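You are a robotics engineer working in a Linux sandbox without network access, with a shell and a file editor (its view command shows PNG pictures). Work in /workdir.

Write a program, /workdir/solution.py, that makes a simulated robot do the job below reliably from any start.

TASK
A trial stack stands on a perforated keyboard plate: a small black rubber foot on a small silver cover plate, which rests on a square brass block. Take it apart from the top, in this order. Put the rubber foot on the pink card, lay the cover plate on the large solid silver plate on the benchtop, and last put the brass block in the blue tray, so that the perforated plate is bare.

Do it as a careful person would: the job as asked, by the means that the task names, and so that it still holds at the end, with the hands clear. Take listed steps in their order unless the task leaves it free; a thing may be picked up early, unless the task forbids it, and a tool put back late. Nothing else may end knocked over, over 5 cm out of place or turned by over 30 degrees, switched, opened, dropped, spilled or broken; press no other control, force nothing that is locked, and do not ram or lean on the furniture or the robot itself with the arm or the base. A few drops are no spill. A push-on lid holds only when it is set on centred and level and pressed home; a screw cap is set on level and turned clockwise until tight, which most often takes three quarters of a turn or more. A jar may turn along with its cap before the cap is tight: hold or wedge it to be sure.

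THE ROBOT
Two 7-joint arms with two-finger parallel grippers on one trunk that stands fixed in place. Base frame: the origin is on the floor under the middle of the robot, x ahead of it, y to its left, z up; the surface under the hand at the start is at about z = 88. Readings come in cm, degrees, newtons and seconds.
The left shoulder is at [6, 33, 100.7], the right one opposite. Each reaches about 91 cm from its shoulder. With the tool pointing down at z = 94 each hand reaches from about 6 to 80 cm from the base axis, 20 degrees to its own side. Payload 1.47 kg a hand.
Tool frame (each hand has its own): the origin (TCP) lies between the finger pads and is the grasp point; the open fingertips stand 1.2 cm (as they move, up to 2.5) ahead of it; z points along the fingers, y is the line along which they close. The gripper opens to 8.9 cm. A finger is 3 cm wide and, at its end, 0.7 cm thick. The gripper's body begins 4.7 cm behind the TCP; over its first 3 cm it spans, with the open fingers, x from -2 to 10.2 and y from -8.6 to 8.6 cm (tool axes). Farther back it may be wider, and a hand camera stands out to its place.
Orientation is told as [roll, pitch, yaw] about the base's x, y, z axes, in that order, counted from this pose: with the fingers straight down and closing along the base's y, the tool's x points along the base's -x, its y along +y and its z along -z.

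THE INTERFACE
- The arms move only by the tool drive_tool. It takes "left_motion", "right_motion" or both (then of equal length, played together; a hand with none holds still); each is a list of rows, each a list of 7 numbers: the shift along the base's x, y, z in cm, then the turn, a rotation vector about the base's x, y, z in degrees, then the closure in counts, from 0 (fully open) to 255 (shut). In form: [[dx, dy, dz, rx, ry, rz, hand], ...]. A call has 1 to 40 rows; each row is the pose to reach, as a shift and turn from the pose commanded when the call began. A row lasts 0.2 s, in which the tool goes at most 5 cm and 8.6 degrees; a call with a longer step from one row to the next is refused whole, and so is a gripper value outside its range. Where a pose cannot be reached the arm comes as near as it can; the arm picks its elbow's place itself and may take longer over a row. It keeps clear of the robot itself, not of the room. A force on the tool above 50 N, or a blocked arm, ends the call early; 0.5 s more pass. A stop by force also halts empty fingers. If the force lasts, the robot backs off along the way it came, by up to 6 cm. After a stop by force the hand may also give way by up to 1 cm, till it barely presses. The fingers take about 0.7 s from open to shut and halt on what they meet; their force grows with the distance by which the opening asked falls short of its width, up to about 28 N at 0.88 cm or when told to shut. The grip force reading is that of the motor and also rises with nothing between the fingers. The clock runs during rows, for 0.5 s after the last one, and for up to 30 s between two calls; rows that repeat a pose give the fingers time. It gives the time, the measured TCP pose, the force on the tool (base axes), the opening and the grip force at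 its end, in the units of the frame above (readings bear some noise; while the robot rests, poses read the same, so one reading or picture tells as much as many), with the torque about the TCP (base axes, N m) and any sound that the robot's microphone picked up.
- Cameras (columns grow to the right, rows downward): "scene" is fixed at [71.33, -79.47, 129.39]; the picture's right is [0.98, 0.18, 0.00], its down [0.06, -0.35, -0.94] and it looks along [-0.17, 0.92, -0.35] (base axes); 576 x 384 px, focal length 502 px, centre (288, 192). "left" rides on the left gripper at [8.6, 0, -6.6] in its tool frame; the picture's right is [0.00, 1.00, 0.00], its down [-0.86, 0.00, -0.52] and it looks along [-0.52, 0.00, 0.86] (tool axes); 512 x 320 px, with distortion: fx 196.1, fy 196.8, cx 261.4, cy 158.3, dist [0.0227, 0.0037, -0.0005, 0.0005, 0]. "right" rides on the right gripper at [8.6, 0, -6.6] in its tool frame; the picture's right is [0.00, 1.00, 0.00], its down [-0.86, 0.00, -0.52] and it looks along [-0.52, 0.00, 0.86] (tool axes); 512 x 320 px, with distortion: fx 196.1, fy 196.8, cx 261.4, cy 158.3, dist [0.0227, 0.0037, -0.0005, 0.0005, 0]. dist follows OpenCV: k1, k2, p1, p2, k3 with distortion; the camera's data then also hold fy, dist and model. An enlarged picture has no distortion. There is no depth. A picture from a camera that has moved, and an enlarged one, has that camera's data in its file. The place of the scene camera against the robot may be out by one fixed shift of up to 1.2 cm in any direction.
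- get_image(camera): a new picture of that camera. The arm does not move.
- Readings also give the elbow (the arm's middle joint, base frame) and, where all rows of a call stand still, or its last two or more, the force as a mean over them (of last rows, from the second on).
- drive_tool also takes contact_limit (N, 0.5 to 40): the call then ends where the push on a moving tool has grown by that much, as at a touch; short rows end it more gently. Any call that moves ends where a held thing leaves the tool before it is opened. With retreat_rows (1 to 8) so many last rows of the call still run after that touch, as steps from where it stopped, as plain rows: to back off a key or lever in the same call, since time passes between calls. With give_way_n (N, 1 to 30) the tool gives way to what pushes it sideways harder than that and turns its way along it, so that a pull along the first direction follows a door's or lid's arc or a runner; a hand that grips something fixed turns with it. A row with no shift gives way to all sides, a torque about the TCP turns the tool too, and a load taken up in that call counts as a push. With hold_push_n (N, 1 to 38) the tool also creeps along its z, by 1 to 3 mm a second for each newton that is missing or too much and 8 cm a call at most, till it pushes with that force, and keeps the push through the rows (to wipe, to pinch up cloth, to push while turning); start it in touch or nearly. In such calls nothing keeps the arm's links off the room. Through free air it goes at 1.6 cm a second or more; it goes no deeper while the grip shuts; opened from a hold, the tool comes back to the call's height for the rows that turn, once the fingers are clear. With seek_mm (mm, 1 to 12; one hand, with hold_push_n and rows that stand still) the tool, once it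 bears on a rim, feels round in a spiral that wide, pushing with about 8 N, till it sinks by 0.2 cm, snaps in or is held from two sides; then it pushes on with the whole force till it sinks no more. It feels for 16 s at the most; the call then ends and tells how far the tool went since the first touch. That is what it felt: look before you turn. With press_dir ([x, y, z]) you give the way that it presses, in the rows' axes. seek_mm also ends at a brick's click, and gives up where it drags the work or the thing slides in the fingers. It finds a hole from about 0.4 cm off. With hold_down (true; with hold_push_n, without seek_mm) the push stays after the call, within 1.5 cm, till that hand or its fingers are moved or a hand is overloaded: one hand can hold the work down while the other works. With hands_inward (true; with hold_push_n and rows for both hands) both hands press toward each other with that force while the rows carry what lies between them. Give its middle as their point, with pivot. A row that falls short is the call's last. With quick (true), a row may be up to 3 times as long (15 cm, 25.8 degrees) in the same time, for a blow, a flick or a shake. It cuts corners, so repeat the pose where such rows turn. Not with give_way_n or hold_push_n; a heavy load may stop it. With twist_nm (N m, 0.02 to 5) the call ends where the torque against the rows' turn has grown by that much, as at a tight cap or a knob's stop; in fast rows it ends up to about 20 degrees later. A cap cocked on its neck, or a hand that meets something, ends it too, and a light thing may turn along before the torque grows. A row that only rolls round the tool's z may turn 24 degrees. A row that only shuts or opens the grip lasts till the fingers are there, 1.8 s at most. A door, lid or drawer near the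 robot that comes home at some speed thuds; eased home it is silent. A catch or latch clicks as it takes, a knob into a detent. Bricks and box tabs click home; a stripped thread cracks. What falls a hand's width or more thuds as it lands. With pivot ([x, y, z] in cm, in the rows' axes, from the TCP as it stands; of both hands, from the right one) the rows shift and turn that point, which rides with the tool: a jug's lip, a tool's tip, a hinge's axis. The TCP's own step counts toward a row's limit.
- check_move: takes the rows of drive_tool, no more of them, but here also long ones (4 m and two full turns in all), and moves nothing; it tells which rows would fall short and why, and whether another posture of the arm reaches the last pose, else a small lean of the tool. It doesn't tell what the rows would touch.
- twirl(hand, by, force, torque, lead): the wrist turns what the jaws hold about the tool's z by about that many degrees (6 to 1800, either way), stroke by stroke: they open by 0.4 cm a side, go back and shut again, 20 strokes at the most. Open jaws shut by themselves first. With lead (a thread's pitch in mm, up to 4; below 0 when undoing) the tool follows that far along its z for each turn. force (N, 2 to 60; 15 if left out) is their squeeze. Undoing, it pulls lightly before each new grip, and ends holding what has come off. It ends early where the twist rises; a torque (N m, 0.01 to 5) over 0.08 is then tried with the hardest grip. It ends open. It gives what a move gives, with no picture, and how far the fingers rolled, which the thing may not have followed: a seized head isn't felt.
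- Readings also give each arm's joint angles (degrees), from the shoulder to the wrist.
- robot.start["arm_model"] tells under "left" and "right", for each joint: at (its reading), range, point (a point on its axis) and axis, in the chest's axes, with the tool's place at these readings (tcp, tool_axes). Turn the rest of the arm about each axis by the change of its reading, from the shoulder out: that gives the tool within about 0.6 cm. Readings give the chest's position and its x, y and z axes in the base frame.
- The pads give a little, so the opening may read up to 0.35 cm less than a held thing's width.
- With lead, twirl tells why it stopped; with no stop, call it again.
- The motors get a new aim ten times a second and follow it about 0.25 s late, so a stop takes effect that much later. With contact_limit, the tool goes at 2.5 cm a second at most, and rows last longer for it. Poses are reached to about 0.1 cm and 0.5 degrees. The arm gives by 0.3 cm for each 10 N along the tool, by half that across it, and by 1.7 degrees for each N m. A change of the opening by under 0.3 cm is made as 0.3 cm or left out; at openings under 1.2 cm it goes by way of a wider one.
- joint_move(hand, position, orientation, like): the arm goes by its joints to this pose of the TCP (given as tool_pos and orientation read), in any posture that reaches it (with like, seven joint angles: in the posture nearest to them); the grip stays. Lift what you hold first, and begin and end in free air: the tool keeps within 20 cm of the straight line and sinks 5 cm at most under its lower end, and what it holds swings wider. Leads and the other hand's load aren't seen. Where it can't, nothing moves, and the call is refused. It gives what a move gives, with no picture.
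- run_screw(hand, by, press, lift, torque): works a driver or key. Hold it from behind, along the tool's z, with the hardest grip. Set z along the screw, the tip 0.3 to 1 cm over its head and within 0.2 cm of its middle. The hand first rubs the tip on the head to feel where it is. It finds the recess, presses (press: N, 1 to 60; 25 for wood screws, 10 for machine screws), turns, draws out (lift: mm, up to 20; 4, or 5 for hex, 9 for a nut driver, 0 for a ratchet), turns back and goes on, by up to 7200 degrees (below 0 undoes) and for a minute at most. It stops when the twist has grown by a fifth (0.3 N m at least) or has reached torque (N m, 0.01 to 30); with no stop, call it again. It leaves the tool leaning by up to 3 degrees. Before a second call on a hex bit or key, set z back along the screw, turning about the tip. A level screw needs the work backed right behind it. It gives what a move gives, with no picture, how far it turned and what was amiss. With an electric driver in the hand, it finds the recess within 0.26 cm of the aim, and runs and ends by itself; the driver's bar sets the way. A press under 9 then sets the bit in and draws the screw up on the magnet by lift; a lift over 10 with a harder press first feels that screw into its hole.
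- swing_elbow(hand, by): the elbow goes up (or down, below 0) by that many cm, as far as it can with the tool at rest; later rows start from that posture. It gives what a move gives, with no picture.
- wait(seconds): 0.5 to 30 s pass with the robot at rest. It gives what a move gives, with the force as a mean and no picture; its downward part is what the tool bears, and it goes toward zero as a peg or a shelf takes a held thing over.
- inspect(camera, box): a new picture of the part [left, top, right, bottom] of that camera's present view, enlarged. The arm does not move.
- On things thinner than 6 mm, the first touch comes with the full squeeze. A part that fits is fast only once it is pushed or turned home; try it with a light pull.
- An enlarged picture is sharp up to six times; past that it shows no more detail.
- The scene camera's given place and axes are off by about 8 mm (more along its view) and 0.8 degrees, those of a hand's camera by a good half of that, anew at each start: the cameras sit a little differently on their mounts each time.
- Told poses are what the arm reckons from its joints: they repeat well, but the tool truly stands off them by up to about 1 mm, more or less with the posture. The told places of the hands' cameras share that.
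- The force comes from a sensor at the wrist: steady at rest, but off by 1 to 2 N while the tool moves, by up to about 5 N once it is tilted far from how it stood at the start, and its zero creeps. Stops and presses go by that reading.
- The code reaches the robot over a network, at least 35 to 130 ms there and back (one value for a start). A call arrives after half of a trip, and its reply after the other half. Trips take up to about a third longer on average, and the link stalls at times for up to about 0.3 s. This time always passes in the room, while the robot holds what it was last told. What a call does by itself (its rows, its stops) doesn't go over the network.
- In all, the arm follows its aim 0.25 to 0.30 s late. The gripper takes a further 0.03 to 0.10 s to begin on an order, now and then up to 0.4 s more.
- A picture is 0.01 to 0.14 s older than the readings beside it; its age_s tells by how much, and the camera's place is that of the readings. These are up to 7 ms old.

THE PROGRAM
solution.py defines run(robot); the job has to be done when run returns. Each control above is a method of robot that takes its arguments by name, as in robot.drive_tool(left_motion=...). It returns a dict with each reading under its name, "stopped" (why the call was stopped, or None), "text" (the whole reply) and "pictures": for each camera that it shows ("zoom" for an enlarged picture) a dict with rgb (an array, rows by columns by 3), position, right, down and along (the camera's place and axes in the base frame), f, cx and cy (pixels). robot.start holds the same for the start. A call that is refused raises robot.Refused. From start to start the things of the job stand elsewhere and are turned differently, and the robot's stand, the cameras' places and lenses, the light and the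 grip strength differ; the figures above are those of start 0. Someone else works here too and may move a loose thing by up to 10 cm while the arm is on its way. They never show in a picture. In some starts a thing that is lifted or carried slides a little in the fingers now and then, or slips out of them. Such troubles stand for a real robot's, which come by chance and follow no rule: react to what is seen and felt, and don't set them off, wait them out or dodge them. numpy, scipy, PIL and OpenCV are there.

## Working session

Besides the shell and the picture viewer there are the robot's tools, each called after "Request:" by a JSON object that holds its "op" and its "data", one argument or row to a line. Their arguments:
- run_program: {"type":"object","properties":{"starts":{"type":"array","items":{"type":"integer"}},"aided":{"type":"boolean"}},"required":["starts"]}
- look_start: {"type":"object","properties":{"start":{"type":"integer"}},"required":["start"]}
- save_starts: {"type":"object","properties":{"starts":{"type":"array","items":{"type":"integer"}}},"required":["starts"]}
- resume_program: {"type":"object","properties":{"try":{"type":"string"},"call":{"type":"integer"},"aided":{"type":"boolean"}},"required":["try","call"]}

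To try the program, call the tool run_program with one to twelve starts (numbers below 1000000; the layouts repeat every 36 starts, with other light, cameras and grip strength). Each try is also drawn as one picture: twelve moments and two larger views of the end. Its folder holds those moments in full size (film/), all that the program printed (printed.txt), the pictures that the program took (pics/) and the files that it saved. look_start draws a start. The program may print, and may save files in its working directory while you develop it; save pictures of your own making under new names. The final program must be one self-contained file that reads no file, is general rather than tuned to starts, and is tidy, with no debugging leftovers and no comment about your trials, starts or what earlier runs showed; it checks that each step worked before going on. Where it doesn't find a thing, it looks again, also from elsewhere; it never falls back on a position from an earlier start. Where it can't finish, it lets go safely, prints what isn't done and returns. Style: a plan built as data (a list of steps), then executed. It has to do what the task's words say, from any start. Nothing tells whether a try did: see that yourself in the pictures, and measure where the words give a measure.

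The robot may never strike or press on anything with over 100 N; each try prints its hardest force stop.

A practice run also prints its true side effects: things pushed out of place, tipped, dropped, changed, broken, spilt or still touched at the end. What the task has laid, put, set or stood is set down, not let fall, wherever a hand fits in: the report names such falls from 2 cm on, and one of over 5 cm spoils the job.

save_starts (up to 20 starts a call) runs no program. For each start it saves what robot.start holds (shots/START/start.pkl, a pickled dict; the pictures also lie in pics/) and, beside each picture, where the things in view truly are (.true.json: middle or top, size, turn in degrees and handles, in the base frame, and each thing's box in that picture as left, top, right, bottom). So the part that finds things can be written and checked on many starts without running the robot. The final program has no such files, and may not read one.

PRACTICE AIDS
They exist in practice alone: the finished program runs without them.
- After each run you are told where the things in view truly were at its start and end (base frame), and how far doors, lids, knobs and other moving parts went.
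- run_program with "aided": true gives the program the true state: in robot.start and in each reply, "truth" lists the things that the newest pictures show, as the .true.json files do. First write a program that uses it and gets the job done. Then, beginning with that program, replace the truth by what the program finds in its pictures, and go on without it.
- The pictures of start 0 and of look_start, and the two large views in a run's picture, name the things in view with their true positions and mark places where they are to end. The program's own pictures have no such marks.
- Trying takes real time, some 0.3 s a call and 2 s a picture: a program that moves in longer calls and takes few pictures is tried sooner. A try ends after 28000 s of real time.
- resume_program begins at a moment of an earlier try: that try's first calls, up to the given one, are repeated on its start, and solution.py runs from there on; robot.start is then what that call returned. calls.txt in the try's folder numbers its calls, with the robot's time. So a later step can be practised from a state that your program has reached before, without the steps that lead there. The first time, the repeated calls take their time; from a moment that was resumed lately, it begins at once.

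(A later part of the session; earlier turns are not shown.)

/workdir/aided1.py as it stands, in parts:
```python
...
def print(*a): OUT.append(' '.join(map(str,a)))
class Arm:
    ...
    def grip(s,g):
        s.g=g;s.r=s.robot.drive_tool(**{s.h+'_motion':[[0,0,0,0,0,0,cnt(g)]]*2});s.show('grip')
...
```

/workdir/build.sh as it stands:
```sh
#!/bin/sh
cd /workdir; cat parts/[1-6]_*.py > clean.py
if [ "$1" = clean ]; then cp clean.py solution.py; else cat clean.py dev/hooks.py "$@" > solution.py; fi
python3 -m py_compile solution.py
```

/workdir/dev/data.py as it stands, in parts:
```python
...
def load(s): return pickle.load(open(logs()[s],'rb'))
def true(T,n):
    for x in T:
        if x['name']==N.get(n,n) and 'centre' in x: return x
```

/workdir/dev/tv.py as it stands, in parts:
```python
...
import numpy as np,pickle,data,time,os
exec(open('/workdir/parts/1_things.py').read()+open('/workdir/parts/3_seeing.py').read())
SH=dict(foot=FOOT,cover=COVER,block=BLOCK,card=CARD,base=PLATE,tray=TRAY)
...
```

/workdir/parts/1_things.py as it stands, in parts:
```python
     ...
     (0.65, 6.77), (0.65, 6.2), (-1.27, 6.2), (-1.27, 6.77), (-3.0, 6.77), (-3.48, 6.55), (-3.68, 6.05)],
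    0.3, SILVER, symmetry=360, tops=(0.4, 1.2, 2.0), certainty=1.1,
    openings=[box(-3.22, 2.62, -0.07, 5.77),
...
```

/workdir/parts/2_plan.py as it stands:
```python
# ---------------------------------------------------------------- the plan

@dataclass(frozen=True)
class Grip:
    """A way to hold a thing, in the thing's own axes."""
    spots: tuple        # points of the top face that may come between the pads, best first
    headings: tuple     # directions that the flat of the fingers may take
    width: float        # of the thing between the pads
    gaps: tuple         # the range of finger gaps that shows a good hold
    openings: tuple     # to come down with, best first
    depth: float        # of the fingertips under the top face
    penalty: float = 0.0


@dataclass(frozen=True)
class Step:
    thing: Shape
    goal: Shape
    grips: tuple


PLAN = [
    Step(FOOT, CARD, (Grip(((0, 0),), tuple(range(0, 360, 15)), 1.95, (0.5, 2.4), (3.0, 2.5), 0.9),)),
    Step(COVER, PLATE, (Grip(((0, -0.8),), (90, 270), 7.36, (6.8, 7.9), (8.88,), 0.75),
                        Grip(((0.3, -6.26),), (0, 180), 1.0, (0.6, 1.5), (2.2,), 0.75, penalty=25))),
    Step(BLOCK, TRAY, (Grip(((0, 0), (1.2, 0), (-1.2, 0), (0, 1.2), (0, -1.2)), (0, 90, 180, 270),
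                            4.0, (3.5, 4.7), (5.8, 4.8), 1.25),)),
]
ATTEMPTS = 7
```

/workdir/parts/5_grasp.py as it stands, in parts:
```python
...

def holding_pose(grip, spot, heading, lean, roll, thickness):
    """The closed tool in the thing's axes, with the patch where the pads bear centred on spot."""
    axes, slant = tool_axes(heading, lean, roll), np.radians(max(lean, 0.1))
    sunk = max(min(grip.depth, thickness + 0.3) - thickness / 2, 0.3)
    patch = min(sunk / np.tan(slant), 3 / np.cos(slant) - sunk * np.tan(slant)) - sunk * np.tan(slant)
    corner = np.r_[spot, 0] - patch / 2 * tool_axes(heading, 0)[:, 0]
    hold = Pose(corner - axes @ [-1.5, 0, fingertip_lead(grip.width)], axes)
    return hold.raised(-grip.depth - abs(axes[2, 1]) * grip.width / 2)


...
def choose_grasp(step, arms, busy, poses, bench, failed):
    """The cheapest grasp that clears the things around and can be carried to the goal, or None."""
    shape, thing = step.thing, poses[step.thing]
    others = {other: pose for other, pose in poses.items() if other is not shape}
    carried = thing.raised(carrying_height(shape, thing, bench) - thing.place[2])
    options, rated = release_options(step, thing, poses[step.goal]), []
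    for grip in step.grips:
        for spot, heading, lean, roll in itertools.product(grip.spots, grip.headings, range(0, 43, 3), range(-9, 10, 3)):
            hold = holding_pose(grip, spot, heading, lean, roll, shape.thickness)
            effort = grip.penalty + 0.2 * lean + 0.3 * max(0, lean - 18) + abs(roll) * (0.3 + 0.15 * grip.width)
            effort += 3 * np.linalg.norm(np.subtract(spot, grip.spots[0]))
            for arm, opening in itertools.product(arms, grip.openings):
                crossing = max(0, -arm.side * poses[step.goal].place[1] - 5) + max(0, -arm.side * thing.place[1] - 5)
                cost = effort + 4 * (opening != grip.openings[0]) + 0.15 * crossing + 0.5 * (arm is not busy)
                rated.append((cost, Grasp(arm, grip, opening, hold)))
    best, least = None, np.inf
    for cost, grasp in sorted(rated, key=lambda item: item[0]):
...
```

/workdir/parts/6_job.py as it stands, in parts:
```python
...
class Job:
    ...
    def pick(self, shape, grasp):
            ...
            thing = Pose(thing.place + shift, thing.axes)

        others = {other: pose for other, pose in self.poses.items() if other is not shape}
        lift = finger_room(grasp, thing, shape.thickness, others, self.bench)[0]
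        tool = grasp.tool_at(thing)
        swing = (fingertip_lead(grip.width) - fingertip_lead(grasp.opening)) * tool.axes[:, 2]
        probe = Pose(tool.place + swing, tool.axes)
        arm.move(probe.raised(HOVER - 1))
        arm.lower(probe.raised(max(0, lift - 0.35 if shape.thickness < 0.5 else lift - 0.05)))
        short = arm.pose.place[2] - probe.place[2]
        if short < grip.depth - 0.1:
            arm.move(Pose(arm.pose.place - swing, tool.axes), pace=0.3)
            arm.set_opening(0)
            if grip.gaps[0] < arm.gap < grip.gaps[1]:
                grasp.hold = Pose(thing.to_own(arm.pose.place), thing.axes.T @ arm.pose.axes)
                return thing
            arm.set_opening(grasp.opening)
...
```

```bash
cd /workdir && for s in 7 9 12 13; do echo "== $s"; grep -v "^  look\|^  view" runs/007_start$s/log.txt | sed -n 17,80p | cut -c1-150; done | head -190
```

```text
== 7
  down l 53.2 [66.53, 4.33, 92.6] [0.1, 0.1, 167.1] F [0.1, 0.1, 0.2] gap 3.28 0.0  
  grip l 55.0 [66.53, 4.33, 92.62] [0.1, 0.1, 167.1] F [0.2, 0.1, 0.3] gap 1.88 18.6  
  lift l 56.5 [66.45, 4.43, 94.21] [0.1, 0.1, 167.1] F [0.2, 0.3, 0.1] gap 1.84 19.3  
   MOVED 56.5 rubber foot [66.5, 4.5, 90.3] -90.0 -> [66.5, 4.6, 91.9] -90.0 14
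  carry l 59.4 [48.46, 8.0, 94.19] [-0.3, -0.2, 159.0] F [0.3, 0.2, 0.3] gap 1.8 14.1  
   MOVED 59.4 rubber foot [66.5, 4.6, 91.9] -90.0 -> [48.4, 8.1, 91.8] -98.0 8
  set l 63.1 [48.58, 8.04, 91.0] [0.0, 0.2, 158.5] F [0.2, 0.2, 0.5] gap 1.8 15.2 stopped in row 15 (left hand): the force on the tool changed by as m
  grip l 64.3 [48.48, 7.98, 90.98] [0.0, 0.2, 158.5] F [0.2, 0.2, 0.1] gap 3.32 0.0  
  up l 65.5 [48.51, 7.99, 94.99] [0.0, 0.2, 158.5] F [0.2, 0.2, 0.2] gap 3.32 0.1  
  verify l 67.3 [41.01, 10.09, 97.86] [0.3, 32.0, 164.9] F [0.0, 0.1, 0.1] gap 8.88 0.1  
   MOVED 67.3 rubber foot [48.4, 8.1, 91.8] -98.0 -> [48.5, 8.1, 88.4] -99.0 0
  park l 70.4 [33.93, 49.93, 113.97] [-0.2, 9.9, -155.2] F [0.1, 0.1, 0.1] gap 8.88 0.0  
cover right lean 4 hd 0.0 shift 0 cost 1.2
  hover r 77.2 [66.01, -1.87, 94.93] [-0.2, 3.9, 179.9] F [0.3, -0.2, 0.0] gap 2.16 0.0  
  down r 80.5 [65.92, -1.87, 91.32] [0.3, 4.2, 179.9] F [0.2, -0.4, 0.0] gap 2.16 0.1  
  grip r 81.7 [65.92, -1.87, 91.32] [0.3, 4.2, 179.9] F [0.2, -0.3, 0.1] gap 1.0 24.4  
  lift r 83.4 [65.87, -1.89, 93.94] [-0.1, 3.9, 179.9] F [0.1, 0.0, -0.6] gap 1.0 25.0  
   MOVED 83.4 arrow key cover plate [66.5, 4.4, 89.9] -90.0 -> [66.4, 4.3, 92.5] -90.0 1
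  carry r 86.4 [75.13, -19.83, 93.91] [0.0, 4.0, 179.9] F [0.0, 0.1, -0.8] gap 1.04 25.5  
   MOVED 86.4 arrow key cover plate [66.4, 4.3, 92.5] -90.0 -> [75.6, -13.8, 90.3] -90.0 17
   MOVED 86.4 short base plate [75.7, -13.6, 88.1] -91.0 -> [77.6, -20.7, 88.1] -90.0 0
   MOVED 86.4 brass case foot [66.5, 4.2, 89.0] -90.0 -> [74.4, -10.4, 88.7] -90.0 0
  set r 87.9 [75.14, -19.84, 93.6] [-0.2, 4.0, 180.0] F [0.2, -0.3, -0.4] gap 1.04 24.8 stopped in row 4 (right hand): the force on the tool changed b
  grip r 89.1 [75.14, -19.85, 93.6] [-0.2, 4.0, 180.0] F [0.0, -0.2, -0.1] gap 2.2 0.1  
  up r 90.4 [75.07, -19.87, 97.63] [-0.2, 4.0, 180.0] F [0.1, -0.1, -0.2] gap 2.2 0.0  
  verify r 92.2 [67.94, -14.85, 100.06] [0.0, 32.0, -172.4] F [-0.3, -0.4, -0.3] gap 8.88 0.1  
   MOVED 92.2 arrow key cover plate [75.6, -13.8, 90.3] -90.0 -> [75.6, -13.8, 88.4] -90.0 0
block right lean 8 hd 0.0 shift 0 cost 2.4
  hover r 96.7 [74.1, -10.39, 94.37] [0.2, 7.9, -179.8] F [-0.1, 0.0, 0.0] gap 6.0 0.0  
  down r 99.9 [74.06, -10.44, 90.89] [0.2, 8.0, 179.7] F [0.4, -0.1, 0.6] gap 6.0 0.1  
  grip r 101.9 [74.06, -10.4, 90.95] [-0.1, 8.0, 179.8] F [-0.3, 0.3, 2.4] gap 4.0 24.8  
   MOVED 101.9 arrow key cover plate [75.6, -13.8, 88.4] -90.0 -> [75.7, -14.1, 88.5] -90.0 3
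  lift r 103.5 [74.03, -10.41, 93.72] [0.0, 7.9, 179.8] F [0.0, -0.1, 0.0] gap 0.0 20.0 stopped in row 5 (right hand): the held thing left the tool; t
   LOST
  up r 106.7 [73.99, -10.39, 99.71] [0.0, 8.0, 179.7] F [0.2, -0.2, -0.2] gap 6.04 0.0  
block right lean 8 hd -1.0 shift 0 cost 2.42
  hover r 111.6 [74.01, -10.47, 94.31] [0.0, 8.1, 179.0] F [0.2, -0.3, -0.1] gap 6.0 0.1  
  down r 114.9 [73.95, -10.49, 90.87] [0.0, 8.2, 179.0] F [0.0, -0.1, 0.0] gap 6.0 0.0  
  grip r 120.7 [73.96, -10.49, 90.87] [0.0, 8.2, 179.0] F [0.3, -0.5, -0.2] gap 5.0 25.2  
   MOVED 120.7 arrow key cover plate [75.6, -14.2, 88.4] -91.0 -> [75.8, -14.6, 88.5] -88.0 1
   MOVED 120.7 brass case foot [74.3, -10.5, 88.9] -91.0 -> [74.3, -10.9, 88.9] -88.0 4
  lift r 122.6 [73.91, -10.5, 94.12] [0.0, 7.9, 179.0] F [0.0, -0.2, -1.9] gap 4.04 25.0  
   MOVED 122.6 arrow key cover plate [75.8, -14.6, 88.5] -88.0 -> [75.2, -13.8, 88.4] -98.0 0
   MOVED 122.6 brass case foot [74.3, -10.9, 88.9] -88.0 -> [74.6, -10.6, 91.2] -91.0 11
  carry r 126.7 [42.89, -8.86, 94.15] [0.2, 8.0, -156.5] F [0.1, -0.1, -2.0] gap 4.04 25.0  
   MOVED 126.7 brass case foot [74.6, -10.6, 91.2] -91.0 -> [43.6, -8.6, 91.2] -67.0 11
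  set r 129.2 [42.9, -8.84, 92.54] [0.2, 7.9, -156.6] F [0.0, -0.3, -1.6] gap 4.04 24.8 stopped in row 9 (right hand): the force on the tool changed b
  grip r 130.4 [42.9, -8.83, 92.55] [0.2, 7.9, -157.1] F [-0.1, -0.1, -0.1] gap 5.96 0.1  
  up r 131.6 [42.88, -8.86, 96.57] [0.1, 7.9, -157.1] F [0.0, -0.2, -0.3] gap 5.96 0.1  
  verify r 133.2 [35.72, -10.87, 98.84] [0.0, 32.2, -163.2] F [-0.1, -0.4, -0.4] gap 8.88 0.0  
   MOVED 133.2 brass case foot [43.6, -8.6, 91.2] -67.0 -> [43.5, -8.6, 89.1] -68.0 0
  park r 136.2 [34.08, -50.1, 114.04] [0.1, 9.8, 154.9] F [-0.3, -0.2, -0.1] gap 8.88 0.0  
== 9
  down l 53.7 [61.56, 4.39, 92.62] [0.0, 0.2, 166.4] F [0.1, 0.4, 0.1] gap 3.28 0.1  
  grip l 54.9 [61.57, 4.4, 92.61] [0.0, 0.2, 166.4] F [0.2, 0.2, 0.1] gap 1.92 13.3  
  lift l 56.4 [61.42, 4.42, 94.25] [-0.2, -0.3, 166.4] F [-0.1, 0.0, 0.3] gap 1.92 11.7  
   MOVED 56.4 rubber foot [61.5, 4.4, 90.4] -90.0 -> [61.4, 4.5, 92.0] -90.0 15
  carry l 58.8 [45.72, 7.6, 94.13] [0.3, 0.4, 157.5] F [0.0, 0.6, 0.0] gap 1.21 0.1 stopped in row 9 (left hand): the held thing left the tool; the co
   MOVED 58.8 rubber foot [61.4, 4.5, 92.0] -90.0 -> [49.3, 6.7, 88.4] -99.0 0
   LOST
  up l 62.0 [45.74, 7.64, 100.11] [0.3, 0.2, 157.5] F [-0.2, -0.3, 0.0] gap 3.32 0.0  
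foot left lean 0 hd -15.637044736512815 shift 0 cost 0.3127408947302563
  hover l 67.0 [49.21, 6.69, 94.05] [-0.1, 0.1, 164.4] F [-0.2, 0.4, 0.3] gap 3.28 0.1  
  down l 70.2 [49.33, 6.71, 90.62] [-0.1, 0.1, 164.5] F [-0.1, 0.2, 0.2] gap 3.28 0.0  
  grip l 72.2 [49.34, 6.7, 90.69] [-0.1, 0.1, 164.5] F [-0.5, -0.3, 2.8] gap 1.84 11.7  
  lift l 74.0 [49.3, 6.68, 93.85] [0.4, -0.1, 164.4] F [0.1, 0.6, -0.3] gap 1.84 11.4  
   MOVED 74.0 rubber foot [49.3, 6.7, 88.4] -99.0 -> [49.3, 6.7, 91.6] -99.0 3
  carry l 75.5 [43.46, 8.01, 93.83] [-0.1, 0.0, 156.3] F [-0.2, 0.0, 0.1] gap 1.84 11.5  
   MOVED 75.5 rubber foot [49.3, 6.7, 91.6] -99.0 -> [43.4, 8.0, 91.6] -108.0 2
  set l 79.2 [43.5, 8.08, 90.71] [-0.1, 0.0, 156.3] F [-0.1, 0.2, 0.4] gap 1.84 11.4 stopped in row 15 (left hand): the force on the tool changed by a
  grip l 80.4 [43.45, 7.97, 90.7] [-0.1, 0.0, 156.3] F [0.0, -0.1, 0.3] gap 3.37 0.0  
  up l 81.6 [43.52, 7.99, 94.72] [-0.1, 0.0, 156.3] F [0.0, 0.2, 0.1] gap 3.37 0.1  
  verify l 83.6 [36.08, 10.29, 97.82] [0.3, 31.9, 163.5] F [0.2, -0.1, -0.1] gap 8.87 0.0  
   MOVED 83.6 rubber foot [43.4, 8.0, 91.6] -108.0 -> [43.5, 8.0, 88.4] -107.0 0
  park l 86.7 [33.93, 50.02, 114.01] [-0.1, 10.1, -155.1] F [-0.1, 0.2, -0.1] gap 8.87 0.1  
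cover right lean 0 hd 0.0 shift 0 cost 0.0
  hover r 93.5 [61.11, -1.91, 94.81] [0.0, 0.3, 179.8] F [-0.5, 0.1, 0.0] gap 2.16 0.3  
  down r 96.8 [61.09, -1.96, 91.18] [0.2, -0.4, 179.8] F [-0.4, 0.3, 0.1] gap 2.16 0.0  
  grip r 98.0 [61.08, -1.96, 91.19] [0.2, -0.4, -179.7] F [-0.5, 0.1, 0.3] gap 1.0 19.9  
  lift r 99.7 [60.97, -1.84, 93.84] [0.2, 0.2, 179.8] F [-0.2, 0.0, -0.3] gap 1.0 20.1  
   MOVED 99.7 arrow key cover plate [61.3, 4.3, 89.9] -89.0 -> [61.4, 4.4, 92.5] -90.0 1
  carry r 102.8 [70.32, -19.85, 93.85] [-0.2, -0.2, 179.9] F [-0.4, 0.1, -0.1] gap 1.04 19.7  
   MOVED 102.8 arrow key cover plate [61.4, 4.4, 92.5] -90.0 -> [70.7, -13.8, 90.3] -90.0 15
  set r 106.4 [70.28, -19.8, 90.83] [-0.1, 0.3, 179.9] F [-0.2, -0.3, 0.5] gap 1.0 19.5 stopped in row 15 (right hand): the force on the tool changed 
  grip r 107.6 [70.27, -19.8, 90.84] [-0.1, 0.3, 179.9] F [-0.1, -0.2, 0.6] gap 2.19 0.0  
  up r 108.8 [70.24, -19.77, 94.83] [-0.1, 0.3, 179.9] F [-0.1, 0.1, 0.0] gap 2.19 0.0  
  verify r 110.8 [62.97, -14.93, 100.15] [0.2, 31.8, -171.5] F [-0.2, 0.2, 0.2] gap 8.87 0.0  
   MOVED 110.8 arrow key cover plate [70.7, -13.8, 90.3] -90.0 -> [70.6, -13.5, 88.4] -90.0 0
block right lean 0 hd 0.0 shift 0 cost 0.0
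  hover r 116.0 [61.55, 4.26, 94.43] [0.0, 0.2, 179.9] F [-0.3, -0.1, 0.1] gap 5.97 0.1  
  down r 119.3 [61.49, 4.13, 90.97] [0.0, 0.3, 179.9] F [0.0, 0.2, 0.3] gap 5.97 0.1  
  grip r 121.0 [61.48, 4.13, 90.98] [-0.3, -0.1, 179.9] F [-0.3, -0.2, 0.3] gap 4.0 19.9  
  lift r 122.9 [61.54, 4.17, 93.88] [0.1, 0.1, 179.9] F [-0.2, -0.1, -1.6] gap 4.0 20.0  
   MOVED 122.9 brass case foot [61.5, 4.2, 89.0] -90.0 -> [61.5, 4.2, 91.9] -90.0 0
  carry r 127.4 [39.12, -23.46, 94.02] [0.2, 0.1, -168.9] F [-0.1, 0.0, -1.7] gap 4.0 20.3  
   MOVED 127.4 brass case foot [61.5, 4.2, 91.9] -90.0 -> [39.2, -23.4, 92.1] -79.0 0
  set r 130.8 [39.22, -23.51, 91.09] [0.1, -0.1, -168.6] F [-0.2, 0.3, -1.5] gap 4.0 19.7 stopped in row 14 (right hand): the force on the tool change
  grip r 132.2 [39.23, -23.5, 91.1] [0.1, -0.1, -168.6] F [-0.2, 0.0, 0.2] gap 5.97 0.1  
  up r 133.4 [39.24, -23.47, 95.11] [0.1, -0.1, -168.6] F [0.2, 0.1, 0.2] gap 5.97 0.0  
  verify r 135.2 [31.47, -24.57, 98.79] [-0.2, 32.0, -172.3] F [0.0, 0.3, 0.2] gap 8.87 0.0  
   MOVED 135.2 brass case foot [39.2, -23.4, 92.1] -79.0 -> [39.3, -23.5, 89.1] -78.0 0
  park r 137.5 [34.02, -50.1, 114.03] [0.0, 9.8, 155.2] F [-0.3, 0.3, 0.4] gap 8.87 0.1  
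== 12
  down l 54.9 [61.56, 14.4, 92.57] [0.1, 0.1, 170.5] F [-0.2, -0.1, 0.1] gap 3.32 0.0  
  grip l 56.7 [61.55, 14.4, 92.57] [0.1, 0.1, 170.5] F [-0.1, -0.1, 0.1] gap 1.88 18.7  
  lift l 58.3 [61.49, 14.39, 94.24] [0.1, 0.1, 171.0] F [0.0, -0.1, -0.1] gap 1.88 18.3  
   MOVED 58.3 rubber foot [61.5, 14.4, 90.4] -90.0 -> [61.5, 14.4, 92.0] -90.0 17
  carry l 61.3 [43.51, 17.97, 94.18] [-0.2, 0.1, 164.6] F [0.0, -0.2, 0.0] gap 1.88 18.5  
   MOVED 61.3 rubber foot [61.5, 14.4, 92.0] -90.0 -> [43.5, 18.0, 92.0] -96.0 17
  set l 65.2 [43.56, 18.02, 90.91] [0.1, -0.3, 164.6] F [0.0, -0.3, 0.5] gap 1.88 18.3 stopped in row 16 (left hand): the force on the tool changed by
  grip l 66.7 [43.56, 18.03, 90.91] [0.1, -0.3, 164.6] F [0.0, -0.4, 0.0] gap 3.28 0.1  
  up l 67.9 [43.49, 18.05, 94.88] [0.1, -0.2, 164.6] F [0.0, -0.1, -0.1] gap 3.28 0.1  
  verify l 70.0 [35.81, 19.46, 97.86] [0.1, 32.0, 169.3] F [-0.6, -0.4, 0.9] gap 8.88 0.1  
   MOVED 70.0 rubber foot [43.5, 18.0, 92.0] -96.0 -> [43.5, 17.9, 88.4] -96.0 0
  park l 72.8 [34.0, 50.02, 114.04] [0.0, 10.0, -155.0] F [-0.1, -0.4, 0.2] gap 8.88 0.1  
cover right lean 2 hd 0.0 shift 0 cost 0.6
  hover r 80.5 [61.0, 8.02, 94.82] [-0.1, 1.8, 179.9] F [-0.1, 0.0, 0.2] gap 2.16 0.2  
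  down r 83.8 [61.03, 8.11, 91.28] [-0.1, 1.9, 180.0] F [-0.1, 0.0, 0.2] gap 2.16 0.1  
  grip r 85.1 [61.03, 8.11, 91.28] [-0.1, 1.9, 180.0] F [0.0, 0.0, 0.2] gap 1.0 27.9  
  lift r 86.9 [60.96, 8.14, 93.83] [0.4, 2.1, 180.0] F [0.1, 0.0, -0.1] gap 1.0 28.2  
   MOVED 86.9 arrow key cover plate [61.5, 14.4, 89.9] -90.0 -> [61.4, 14.4, 92.4] -90.0 1
  carry r 90.1 [70.15, -9.85, 93.95] [-0.3, 2.3, -179.9] F [0.1, -0.1, -0.1] gap 1.0 28.3  
   MOVED 90.1 arrow key cover plate [61.4, 14.4, 92.4] -90.0 -> [70.6, -3.6, 92.5] -90.0 0
  set r 93.7 [70.2, -9.79, 90.86] [-0.1, 2.1, -179.9] F [0.0, 0.1, 0.4] gap 1.0 27.5 stopped in row 14 (right hand): the force on the tool changed by 
  grip r 95.0 [70.19, -9.79, 90.88] [-0.1, 2.1, -179.9] F [0.0, 0.1, 0.4] gap 2.16 0.1  
  up r 96.3 [70.14, -9.81, 94.84] [-0.1, 2.1, -179.9] F [0.1, -0.1, 0.1] gap 2.16 0.2  
  verify r 98.1 [62.98, -5.2, 102.42] [0.1, 31.8, -167.9] F [0.2, -0.3, 0.0] gap 8.84 0.2  
   MOVED 98.1 arrow key cover plate [70.6, -3.6, 92.5] -90.0 -> [70.6, -3.5, 88.4] -90.0 0
block right lean 12 hd 0.0 shift 0 cost 3.5999999999999996
  hover r 103.8 [60.95, 14.17, 94.76] [0.3, 12.2, -179.8] F [0.0, -0.1, 0.3] gap 5.96 0.0  
  down r 107.2 [61.03, 14.22, 91.22] [-0.1, 11.9, 179.6] F [0.2, -0.3, 0.1] gap 5.96 0.0  
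  grip r 109.0 [61.0, 14.24, 91.22] [0.0, 11.8, 179.6] F [0.4, -0.2, 0.2] gap 4.0 28.2  
  lift r 111.0 [61.03, 14.18, 94.14] [-0.1, 11.8, -179.9] F [0.2, -0.2, -1.9] gap 4.0 28.0  
   MOVED 111.0 brass case foot [61.5, 14.2, 89.0] -90.0 -> [61.5, 14.2, 91.9] -90.0 0
  carry r 115.5 [45.12, -17.84, 94.21] [0.0, 12.2, -171.5] F [0.3, -0.5, 0.0] gap 0.0 21.4 stopped in row 19 (right hand): the held thing left the too
   MOVED 115.5 brass case foot [61.5, 14.2, 91.9] -90.0 -> [47.6, -13.6, 88.7] -83.0 0
   LOST
  up r 119.0 [45.1, -17.81, 100.2] [0.0, 12.3, -171.5] F [0.3, -0.1, -0.1] gap 6.0 0.1  
block right lean 0 hd 7.0 shift 0 cost 0.14
  hover r 124.0 [47.53, -13.64, 94.05] [0.0, 0.0, -172.7] F [0.3, -0.1, -0.1] gap 6.0 0.1  
  down r 127.1 [47.62, -13.57, 91.33] [0.1, 0.0, -173.2] F [0.3, -0.3, 0.5] gap 6.0 1.0 stopped in row 12 (right hand): the force on the tool changed 
  grip r 128.2 [47.71, -13.49, 91.89] [0.1, 0.2, -173.2] F [0.3, -0.3, -0.1] gap 0.0 22.7 stopped in row 2 (right hand): the force on the tool passed 
   MOVED 128.2 finished parts tray [42.7, -23.6, 89.0] 82.0 -> [42.7, -22.6, 89.0] 82.0 0
  lift r 129.8 [47.61, -13.65, 94.0] [0.1, 0.4, -173.2] F [0.1, -0.1, -0.1] gap 0.0 23.0  ['stops so far: 1, the hardest at 50 N']
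  carry r 132.0 [42.68, -23.57, 93.92] [-0.2, -0.1, -169.7] F [0.3, -0.2, -0.2] gap 0.0 22.9  ['stops so far: 1, the hardest at 50 N']
  follow r 134.2 [37.7, -32.74, 93.96] [-0.2, -0.1, -169.7] F [0.2, -0.1, -0.1] gap 0.0 22.4  ['stops so far: 1, the hardest at 50 N']
   LOST
  up r 137.5 [37.71, -32.83, 99.99] [0.0, 0.1, -170.1] F [0.2, -0.3, 0.0] gap 6.04 0.0  ['stops so far: 1, the hardest at 50 N']
block right lean 0 hd 8.0 shift 0 cost 0.16
  hover r 143.0 [47.6, -13.43, 94.13] [-0.1, 0.1, -172.1] F [0.1, -0.3, -0.5] gap 6.0 0.1  ['stops so far: 1, the hardest at 50 N']
  down r 145.6 [47.67, -13.39, 92.11] [0.0, 0.1, -172.0] F [0.3, -0.3, 0.6] gap 6.0 0.7 stopped in row 9 (right hand): the force on the tool changed b
  grip r 147.1 [47.75, -13.42, 92.42] [0.3, 0.1, -172.1] F [0.6, -1.2, 4.0] gap 0.0 22.2  ['stops so far: 1, the hardest at 50 N']
   MOVED 147.1 brass case foot [47.7, -13.4, 88.7] -82.0 -> [47.8, -11.9, 88.7] -98.0 0
   MOVED 147.1 finished parts tray [42.7, -22.6, 89.0] 82.0 -> [42.3, -19.7, 89.0] 82.0 0
  lift r 148.6 [47.58, -13.36, 93.62] [-0.2, -0.2, -171.7] F [0.2, -0.2, -0.3] gap 0.0 23.5  ['stops so far: 1, the hardest at 50 N']
  carry r 150.8 [42.71, -22.57, 93.9] [-0.3, 0.2, -169.3] F [0.1, -0.1, -0.1] gap 0.0 22.8  ['stops so far: 1, the hardest at 50 N']
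  follow r 152.8 [37.23, -30.46, 94.0] [0.4, -0.1, -168.7] F [0.6, -0.2, 0.0] gap 0.0 23.1  ['stops so far: 1, the hardest at 50 N']
   LOST
  up r 156.1 [37.25, -30.47, 100.01] [0.0, 0.0, -168.7] F [0.1, -0.2, -0.2] gap 6.04 0.0  ['stops so far: 1, the hardest at 50 N']
  park r 158.3 [33.98, -50.04, 114.01] [0.2, 9.9, 154.9] F [0.2, -0.2, -0.2] gap 8.88 0.0  ['stops so far: 1, the hardest at 50 N']
== 13
   MOVED 48.2 keycap [53.0, -62.8, 91.1] -90.0 -> [53.0, -66.0, 91.1] -90.0 0
   MOVED 49.8 keycap [53.0, -66.0, 91.1] -90.0 -> [53.0, -62.8, 91.1] -90.0 0
   MOVED 49.8 keycap [53.0, -62.8, 91.1] -90.0 -> [53.0, -66.0, 91.1] -90.0 0
foot left lean 0 hd -9.26390531044372 shift 0 cost 0.1852781062088744
  hover l 51.8 [61.42, 14.38, 96.06] [0.0, -0.2, 170.6] F [-0.2, -0.2, 0.3] gap 3.32 0.1  
   MOVED 51.8 keycap [53.0, -66.0, 91.1] -90.0 -> [53.0, -62.8, 91.1] -90.0 0
   MOVED 51.8 keycap [53.0, -62.8, 91.1] -90.0 -> [53.0, -66.0, 91.1] -90.0 0
  down l 55.2 [61.5, 14.41, 92.6] [0.0, -0.1, 170.6] F [0.1, -0.5, 0.2] gap 3.32 0.1  
  grip l 57.2 [61.51, 14.4, 92.62] [0.5, 0.2, 170.6] F [-0.1, -0.1, 0.2] gap 1.84 22.0  
   MOVED 57.2 keycap [53.0, -66.0, 91.1] -90.0 -> [53.0, -62.8, 91.1] -90.0 0
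   MOVED 57.2 keycap [53.0, -62.8, 91.1] -90.0 -> [53.0, -66.0, 91.1] -90.0 0
  lift l 58.9 [61.51, 14.37, 94.2] [-0.3, 0.2, 171.1] F [-0.2, 0.0, 0.4] gap 1.84 17.7  
   MOVED 58.9 rubber foot [61.5, 14.5, 90.4] -89.0 -> [61.5, 14.5, 91.9] -89.0 11
   MOVED 58.9 keycap [53.0, -66.0, 91.1] -90.0 -> [53.0, -62.8, 91.1] -90.0 0
   MOVED 58.9 keycap [53.0, -62.8, 91.1] -90.0 -> [53.0, -66.0, 91.1] -90.0 0
  carry l 61.9 [43.46, 18.03, 94.19] [-0.1, 0.0, 164.7] F [0.2, 0.3, 0.3] gap 1.84 17.0  
   MOVED 61.9 rubber foot [61.5, 14.5, 91.9] -89.0 -> [43.5, 18.1, 91.9] -95.0 11
   MOVED 61.9 keycap [53.0, -66.0, 91.1] -90.0 -> [53.0, -62.8, 91.1] -90.0 0
   MOVED 61.9 keycap [53.0, -62.8, 91.1] -90.0 -> [53.0, -66.0, 91.1] -90.0 0
  set l 65.8 [43.54, 18.0, 90.88] [-0.1, 0.0, 164.7] F [-0.2, 0.3, 0.5] gap 1.84 18.0 stopped in row 16 (left hand): the force on the tool changed by 
  grip l 67.1 [43.54, 18.0, 90.88] [-0.1, 0.0, 164.7] F [-0.1, 0.2, 0.2] gap 3.35 0.1  
  up l 68.4 [43.53, 18.01, 94.9] [-0.1, 0.0, 164.7] F [0.1, -0.1, 0.3] gap 3.35 0.1  
  verify l 70.3 [35.83, 19.49, 97.8] [0.1, 31.9, 169.0] F [0.3, 0.2, 0.4] gap 8.83 0.0  
   MOVED 70.3 rubber foot [43.5, 18.1, 91.9] -95.0 -> [43.5, 18.0, 88.4] -95.0 0
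   MOVED 70.3 keycap [53.0, -66.0, 91.1] -90.0 -> [53.0, -62.8, 91.1] -90.0 0
   MOVED 70.3 keycap [53.0, -62.8, 91.1] -90.0 -> [53.0, -66.0, 91.1] -90.0 0
  park l 73.3 [34.01, 50.04, 114.07] [0.1, 9.8, -154.9] F [0.0, 0.1, 0.1] gap 8.83 0.0  
cover right lean 2 hd 0.0 shift 0 cost 0.6
```

```bash
cd /workdir && sed -n 14,48p runs/008_start5/log.txt | cut -c1-210; echo; for d in runs/008_start* runs/009_start*; do echo $d; grep -A7 "GRASP rubber" $d/log.txt | head -8 | cut -c1-130 | sed -n '1p;5p;7p;8p'; done
```

```text
  FIND solid plate 10 [ 80.82 -18.48  88.33] yaw -0.0 tilt 0.0 [0.85, 0.61, 0.54] [0.97, 0.6, 0.62]
  FIND cover plate 2 [71.57 -0.69 89.99] yaw 0.3 tilt 1.4 [0.61, 0.28, 0.26] [0.89, 0.42, 0.37]
    r 58.6 5 [66.28, -7.71, 99.04] [15.1 33.   0.3] F [0.5, 0.5, 0.3] gap 8.88 0.1  
    r 60.3 3 [63.36, 2.5, 98.97] [16.3 33.2 -0.3] F [0.9, 0.8, -0.5] gap 8.88 0.0  
  FIND rubber foot 2 [71.6  -0.69 90.64] yaw -0.0 tilt 0.0 [0.81, 0.45, 0.4] [1.0, 0.71, 0.65]
  FIND cover plate 2 [71.56 -0.79 90.13] yaw 0.3 tilt 0.4 [0.55, 0.07, 0.07] [0.94, 0.58, 0.68]
 PLACED? rubber foot False
 GRASP rubber foot ('left', 1.95, 3.0, array([-0.02,  0.04,  1.99]), array([-60.,  18.,   0.])) 0.6
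    r 65.5 14 [34.01, -50.01, 114.02] [-25.2  10.1   0.1] F [0.2, 0.3, -0.2] gap 8.88 0.0  
    l 70.7 22 [71.62, -0.62, 96.57] [-60.2  17.9  -0.1] F [0.7, 0.3, 0.4] gap 2.97 0.0  
  FIND rubber foot 1 [71.42 -0.74 90.64] yaw -0.0 tilt 0.0 [0.64, 0.48, 0.38] [1.0, 0.8, 0.75]
    l 71.7 1 [71.38, -0.77, 95.65] [-60.2  18.   -0. ] F [0.5, 0.0, 0.5] gap 2.97 0.0  
    l 75.1 13 [71.44, -0.68, 92.96] [-59.9  17.9   0.3] F [0.5, 0.1, 0.5] gap 2.97 0.0 T 
    l 76.1 1 [71.42, -0.7, 92.95] [-59.9  17.9   0.2] F [0.3, 0.2, 0.3] gap 2.97 0.1  
    l 77.7 1 [71.45, -0.66, 93.22] [-59.8  17.9  -0.3] F [0.2, 0.4, 1.4] gap 0.0 17.2  stopped in row 2 (left hand): the held thing left the tool; the commanded pose is now the 
    l 79.1 1 [71.45, -0.63, 93.21] [-59.7  17.9  -0.3] F [0.3, 0.1, 0.4] gap 3.0 0.0  
    l 80.9 5 [71.5, -0.63, 97.17] [-59.7  17.9  -0.3] F [0.5, 0.2, 0.4] gap 3.0 0.0  
    l 83.6 9 [66.27, 6.3, 99.71] [-16.6  33.1   0.3] F [0.7, -0.5, 0.2] gap 8.88 0.1  
    l 85.3 3 [63.44, -3.78, 99.52] [-16.3  33.1   0.2] F [0.7, -0.5, 0.0] gap 8.88 0.1  
  FIND rubber foot 2 [74.14  0.16 90.41] yaw 0.0 tilt 0.0 [0.74, 0.53, 0.5] [0.88, 0.6, 0.62]
  FIND cover plate 2 [72.65 -0.62 90.04] yaw -6.0 tilt 0.4 [0.68, 0.13, 0.13] [0.93, 0.45, 0.58]
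 PLACED? rubber foot False
 GRASP rubber foot ('left', 1.95, 3.0, array([-0.04,  0.02,  1.99]), array([-30.,  18.,   0.])) 0.4
    l 88.4 4 [74.05, 0.2, 96.46] [-30.   17.7  -0.1] F [0.4, -0.1, 0.1] gap 2.97 0.0  
  FIND rubber foot 1 None [0.49, 0.38, 0.34] [0.68, 0.94, 0.62]
    l 89.5 1 [74.11, 0.22, 95.33] [-29.9  18.2  -0.4] F [0.2, -0.2, 0.0] gap 2.97 0.0  
    l 92.8 12 [74.13, 0.14, 92.83] [-30.   18.1   0. ] F [0.2, -0.1, 0.7] gap 2.97 0.0 T stopped in row 13 (left hand): the force on the tool changed by as much as was asked; the 
    l 93.8 1 [74.13, 0.14, 92.83] [-30.   18.1   0. ] F [0.2, -0.2, 0.7] gap 2.97 0.0  
    l 95.1 1 [74.12, 0.13, 92.85] [-30.   18.1   0. ] F [0.3, -0.3, 1.0] gap 1.8 20.6  
    l 96.5 3 [74.11, 0.18, 94.64] [-30.   18.1   0. ] F [0.5, -0.2, 0.2] gap 1.8 20.5  
    l 99.5 11 [53.52, 2.92, 94.69] [-30.   18.1   0. ] F [0.5, 0.0, 0.5] gap 1.8 20.4  
  FIND pink card 1 [53.47  3.   88.03] yaw 0.1 tilt 0.0 [0.58, 0.37, 0.35] [1.0, 0.57, 0.69]
    l 104.0 19 [53.55, 2.89, 91.2] [-30.   18.1   0. ] F [0.4, 0.0, 0.6] gap 1.8 20.6 T stopped in row 19 (left hand): the force on the tool changed by as much as was asked; the 
    l 105.2 1 [53.55, 2.89, 91.2] [-30.   18.1   0. ] F [0.4, 0.0, 0.2] gap 3.09 0.1  
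    l 106.9 5 [53.57, 2.95, 95.22] [-30.   18.1   0. ] F [0.3, 0.2, 0.1] gap 3.09 0.0  

runs/008_start0
 GRASP rubber foot ('left', 1.95, 3.0, array([0.  , 0.19, 1.91]), array([-90.,  12.,  -0.])) 0.2
    l 71.6 1 [71.4, 9.52, 95.47] [-90.   11.9   0. ] F [0.0, -0.3, 0.3] gap 2.96 0.0  
    l 76.5 1 [71.59, 9.55, 92.49] [-90.   11.9   0. ] F [-0.2, -0.5, 0.6] gap 2.96 0.1  
    l 77.7 1 [71.59, 9.55, 92.51] [-90.   11.9   0. ] F [0.0, -0.3, 0.9] gap 1.8 27.3  
runs/008_start2
 GRASP rubber foot ('left', 1.95, 3.0, array([-0.13,  0.13,  1.91]), array([-45.,  12.,   0.])) 0.3
    l 73.7 1 [76.35, 14.29, 95.33] [-45.   12.   -0.1] F [-0.5, 0.1, 0.0] gap 2.95 0.1  
    l 77.9 1 [76.34, 14.39, 92.75] [-45.   11.9  -0.1] F [0.1, 0.2, 1.4] gap 2.95 0.0  
    l 79.3 1 [76.33, 14.39, 92.98] [-45.  12.   0.] F [-1.0, 0.2, 3.3] gap 1.63 27.9  
runs/008_start5
 GRASP rubber foot ('left', 1.95, 3.0, array([-0.02,  0.04,  1.99]), array([-60.,  18.,   0.])) 0.6
    l 71.7 1 [71.38, -0.77, 95.65] [-60.2  18.   -0. ] F [0.5, 0.0, 0.5] gap 2.97 0.0  
    l 76.1 1 [71.42, -0.7, 92.95] [-59.9  17.9   0.2] F [0.3, 0.2, 0.3] gap 2.97 0.1  
    l 77.7 1 [71.45, -0.66, 93.22] [-59.8  17.9  -0.3] F [0.2, 0.4, 1.4] gap 0.0 17.2  stopped in row 2 (left hand): the held thin
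runs/008_start7
 GRASP rubber foot ('left', 1.95, 3.0, array([0.  , 0.19, 1.91]), array([-90.,  12.,   0.])) 0.3
    l 71.7 1 [66.53, 4.71, 95.49] [-90.3  12.    0.1] F [0.3, 0.1, 0.2] gap 2.96 0.0  
    l 76.3 1 [66.53, 4.54, 92.58] [-89.8  12.    0.1] F [0.4, 0.1, 0.2] gap 2.96 0.1  
    l 77.5 1 [66.54, 4.53, 92.58] [-90.3  12.    0.1] F [0.3, -0.2, 0.4] gap 1.84 24.5  
runs/009_start1
 GRASP rubber foot ('left', 1.95, 3.0, array([0.  , 0.19, 1.91]), array([-90.,  12.,  -0.])) 0.8
    l 72.8 1 [71.38, 9.5, 95.34] [-90.   12.5  -0.2] F [0.1, 0.0, 0.0] gap 2.97 0.1  
    l 77.3 1 [71.45, 9.56, 92.54] [-90.   11.8   0.2] F [0.1, -0.4, 0.0] gap 2.97 0.0  
    l 78.5 1 [71.45, 9.55, 92.57] [-90.   11.8   0.2] F [0.0, -0.3, -0.1] gap 1.85 27.6  
runs/009_start12
 GRASP rubber foot ('left', 1.95, 3.0, array([0.  , 0.19, 1.91]), array([-90.,  12.,   0.])) 1.6
    l 73.3 1 [61.55, 14.48, 95.53] [-90.1  12.    0.1] F [-0.2, -0.2, 0.3] gap 2.96 0.0  
    l 78.1 1 [61.54, 14.51, 92.51] [-90.1  12.    0.1] F [-0.1, -0.2, 0.4] gap 2.96 0.1  
    l 79.3 1 [61.54, 14.51, 92.51] [-90.1  12.    0.1] F [0.0, -0.2, 0.4] gap 1.8 27.8  
runs/009_start13
 GRASP rubber foot ('left', 1.95, 3.0, array([0.  , 0.19, 1.91]), array([-90.,  12.,   0.])) 0.8
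    l 74.4 1 [61.51, 14.44, 95.37] [-90.   12.3  -0.1] F [-0.2, 0.3, 0.1] gap 3.05 0.1  
    l 79.2 1 [61.55, 14.35, 92.71] [-89.9  11.9  -0.3] F [-0.2, -0.4, 0.4] gap 3.05 0.0  
    l 80.7 1 [61.55, 14.35, 92.71] [-89.9  11.9  -0.3] F [-0.2, -0.3, 0.4] gap 1.81 27.8  
runs/009_start3
 GRASP rubber foot ('left', 1.95, 3.0, array([0.  , 0.19, 1.91]), array([-90.,  12.,  -0.])) 0.7
    l 73.3 1 [61.43, 9.59, 95.28] [-90.3  11.7   0.1] F [-0.1, -0.5, 0.0] gap 2.95 0.1  
    l 77.9 1 [61.46, 9.5, 92.48] [-89.8  12.4   0. ] F [0.1, 0.0, 0.2] gap 2.95 0.1  
    l 79.5 1 [61.49, 9.54, 92.52] [-90.3  12.1   0.1] F [0.5, 0.3, 0.9] gap 1.81 27.8  
runs/009_start4
 GRASP rubber foot ('left', 1.95, 3.0, array([-0.05,  0.18,  1.91]), array([-75.,  12.,   0.])) 0.2
    l 72.4 1 [71.39, 4.5, 95.31] [-75.1  11.9  -0.1] F [0.2, -0.2, 0.6] gap 2.97 0.0  
    l 77.0 1 [71.51, 4.47, 92.68] [-75.1  12.   -0.1] F [0.6, 0.1, 0.6] gap 2.97 0.0  
    l 78.2 1 [71.51, 4.47, 92.67] [-75.1  12.   -0.1] F [0.4, 0.0, 0.6] gap 1.8 26.3  
runs/009_start6
 GRASP rubber foot ('left', 1.95, 3.0, array([0.  , 0.19, 1.91]), array([-90.,  12.,  -0.])) 1.1
    l 71.7 1 [71.37, 14.62, 95.46] [-90.1  12.2   0. ] F [-0.1, -0.2, -0.2] gap 2.96 0.1  
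    l 76.2 1 [71.42, 14.58, 92.45] [-89.6  12.2   0. ] F [0.2, 0.1, -0.5] gap 2.96 0.1  
    l 77.4 1 [71.43, 14.58, 92.48] [-89.7  12.2  -0.1] F [-0.5, 0.2, 0.7] gap 1.79 28.2  
runs/009_start8
 GRASP rubber foot ('left', 1.95, 3.0, array([-0.05,  0.18,  1.91]), array([-75.,  12.,   0.])) 0.2
    l 72.3 1 [71.45, 4.54, 95.42] [-75.   12.1   0.3] F [0.0, 0.0, -0.4] gap 2.96 0.1  
    l 76.8 1 [71.41, 4.52, 92.73] [-74.8  11.9  -0.4] F [-0.2, -0.1, -0.4] gap 2.96 0.1  
    l 78.1 1 [71.41, 4.52, 92.73] [-74.8  11.9  -0.4] F [-0.1, 0.0, -0.3] gap 1.8 27.6  
runs/009_start9
 GRASP rubber foot ('left', 1.95, 3.0, array([0.  , 0.19, 1.91]), array([-90.,  12.,   0.])) 0.6
    l 71.6 1 [61.35, 4.65, 95.34] [-90.   11.9  -0.2] F [-0.2, -0.1, 0.0] gap 2.96 0.1  
    l 76.0 1 [61.41, 4.62, 92.48] [-89.6  12.2   0.1] F [-0.1, -0.2, 0.1] gap 2.96 0.1  
    l 77.2 1 [61.39, 4.58, 92.65] [-89.5  12.   -0.4] F [-0.4, -0.3, 1.3] gap 1.8 19.4  
```

```bash
cd /workdir && python3 -c "
import json,glob
f=sorted(glob.glob('shots/0/pics/*scene*.true.json'))[0]
d=json.load(open(f))
for t in (d if isinstance(d,list) else d.get('things',d)): print(t)
" | cut -c1-260; ls runs/008_start2/pics | head -40; ls v | head -50
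```

```text
{'name': 'rubber foot', 'centre': [71.5, 9.4, 90.4], 'size': [2.0, 2.0, 0.8], 'yaw': -90.0, 'tilt': 16, 'foot_top_z': [89.7, 91.0], 'box': [373, 225, 384, 231]}
{'name': 'index card', 'centre': [53.5, 13.0, 88.0], 'size': [12.7, 7.6, 0.0], 'yaw': -90.0, 'tilt': 0, 'foot_top_z': [88.0, 88.0], 'box': [263, 211, 311, 239]}
{'name': 'arrow key cover plate', 'centre': [71.5, 9.3, 89.9], 'size': [13.5, 7.4, 0.3], 'yaw': -90.0, 'tilt': 0, 'foot_top_z': [89.7, 90.0], 'box': [356, 215, 399, 248]}
{'name': 'short base plate', 'centre': [80.7, -8.6, 88.1], 'size': [16.7, 23.4, 0.3], 'yaw': -91.0, 'tilt': 0, 'foot_top_z': [88.0, 88.3], 'box': [355, 261, 531, 335]}
{'name': 'brass case foot', 'centre': [71.5, 9.2, 89.0], 'size': [4.0, 4.0, 1.4], 'yaw': -90.0, 'tilt': 0, 'foot_top_z': [88.3, 89.7], 'box': [367, 226, 389, 243]}
{'name': 'finished parts tray', 'top': [47.7, -11.4, 88.3], 'size': [12.0, 10.0], 'yaw': -143.0}
{'name': 'finished parts tray', 'centre': [47.7, -11.4, 89.0], 'size': [13.0, 11.0, 2.0], 'yaw': -143.0, 'tilt': 0, 'foot_top_z': [88.0, 90.0], 'box': [176, 250, 274, 308]}
{'name': 'red test key', 'centre': [65.0, -33.6, 91.5], 'handles': [[65.0, -33.6, 92.1]], 'moves': 'slides', 'axis': [0.0, 0.0, -1.0], 'now': -0.0, 'shut_open': [0.0, 0.4], 'box': [302, 363, 319, 379]}
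{'name': 'yellow test key', 'centre': [65.0, -36.0, 91.5], 'handles': [[65.0, -36.0, 92.1]], 'moves': 'slides', 'axis': [0.0, 0.0, -1.0], 'now': -0.0, 'shut_open': [0.0, 0.4], 'box': [300, 377, 316, 384]}
{'name': 'divider strip', 'centre': [75.0, 24.3, 88.1], 'size': [13.6, 12.9, 0.3], 'yaw': -91.0, 'tilt': 0, 'foot_top_z': [88.0, 88.3], 'box': [368, 197, 426, 224]}
{'name': 'key tester', 'centre': [68.0, -38.0, 89.4], 'size': [13.0, 9.6, 2.8], 'yaw': -90.0, 'tilt': 0, 'foot_top_z': [88.0, 90.8], 'box': [295, 369, 381, 384]}
{'name': 'number-pad switch plate', 'centre': [80.0, 9.4, 88.1], 'size': [13.7, 23.1, 0.3], 'yaw': -89.0, 'tilt': 0, 'foot_top_z': [88.0, 88.3], 'box': [360, 223, 495, 263]}
000_left.json
000_left.png
000_right.json
000_right.png
000_scene.json
000_scene.png
005_left.json
005_left.png
008_left.json
008_left.png
010_left.json
010_left.png
013_left.json
013_left.png
015_left.json
015_left.png
019_right.json
019_right.png
022_right.json
022_right.png
024_right.json
024_right.png
027_right.json
027_right.png
029_right.json
029_right.png
032_right.json
032_right.png
034_right.json
034_right.png
038_left.json
038_left.png
048_left.json
048_left.png
054_left.json
054_left.png
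057_left.json
057_left.png
059_left.json
059_left.png
a.png
b.png
scene0.png
scene1.png
scene2.png
```

```bash
cd /workdir && python3 - <<'E'
import re
def sub(f,a,b):
    s=open(f).read(); assert s.count(a)==1,(f,a,s.count(a)); open(f,'w').write(s.replace(a,b))
sub('parts/1_things.py','tops=(0.4, 1.2, 2.0), certainty=1.1','tops=(0.4, 1.2, 2.0), certainty=1.0')
sub('parts/2_plan.py','7.36, (6.8, 7.9), (8.88,), 0.75)','7.36, (6.8, 7.9), (8.88,), 1.15)')
sub('parts/2_plan.py','ATTEMPTS = 7','ATTEMPTS = 10')
sub('parts/5_grasp.py','def holding_pose(grip, spot, heading, lean, roll, thickness):','def holding_pose(grip, spot, heading, lean, roll, thickness, headroom):')
sub('parts/5_grasp.py','min(grip.depth, thickness + 0.3) - thickness / 2','min(grip.depth, headroom) - thickness / 2')
sub('parts/5_grasp.py','lean, roll, shape.thickness)','lean, roll, shape.thickness, thing.place[2] - bench)')
sub('parts/6_job.py','lift - 0.35 if shape.thickness < 0.5 else lift - 0.05','lift - 0.35')
E
./build.sh; grep -h "FIND cover" runs/008_start*/log.txt runs/009_start*/log.txt | python3 -c "
import sys,re,ast
a=[];b=[]
for l in sys.stdin:
    m=re.findall(r'\[[^\]]*\]',l)[-2:]
    q=sorted([x+y for x,y in zip(*map(ast.literal_eval,m))])[::-1]
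    a.append(round(q[0],2));b.append((round(q[1],2),l.split()[3]))
print(sorted(a)[:15]);print(sorted(b)[-15:])"
```

```text
[1.08, 1.1, 1.1, 1.11, 1.15, 1.15, 1.16, 1.17, 1.18, 1.18, 1.18, 1.18, 1.22, 1.23, 1.24]
[(0.89, '2'), (0.89, '2'), (0.9, '2'), (0.92, '1'), (0.92, '1'), (0.92, '1'), (0.93, '1'), (0.93, '1'), (0.96, '1'), (0.96, '2'), (0.98, '2'), (1.0, '2'), (1.04, '2'), (1.06, '2'), (1.07, '2')]
```

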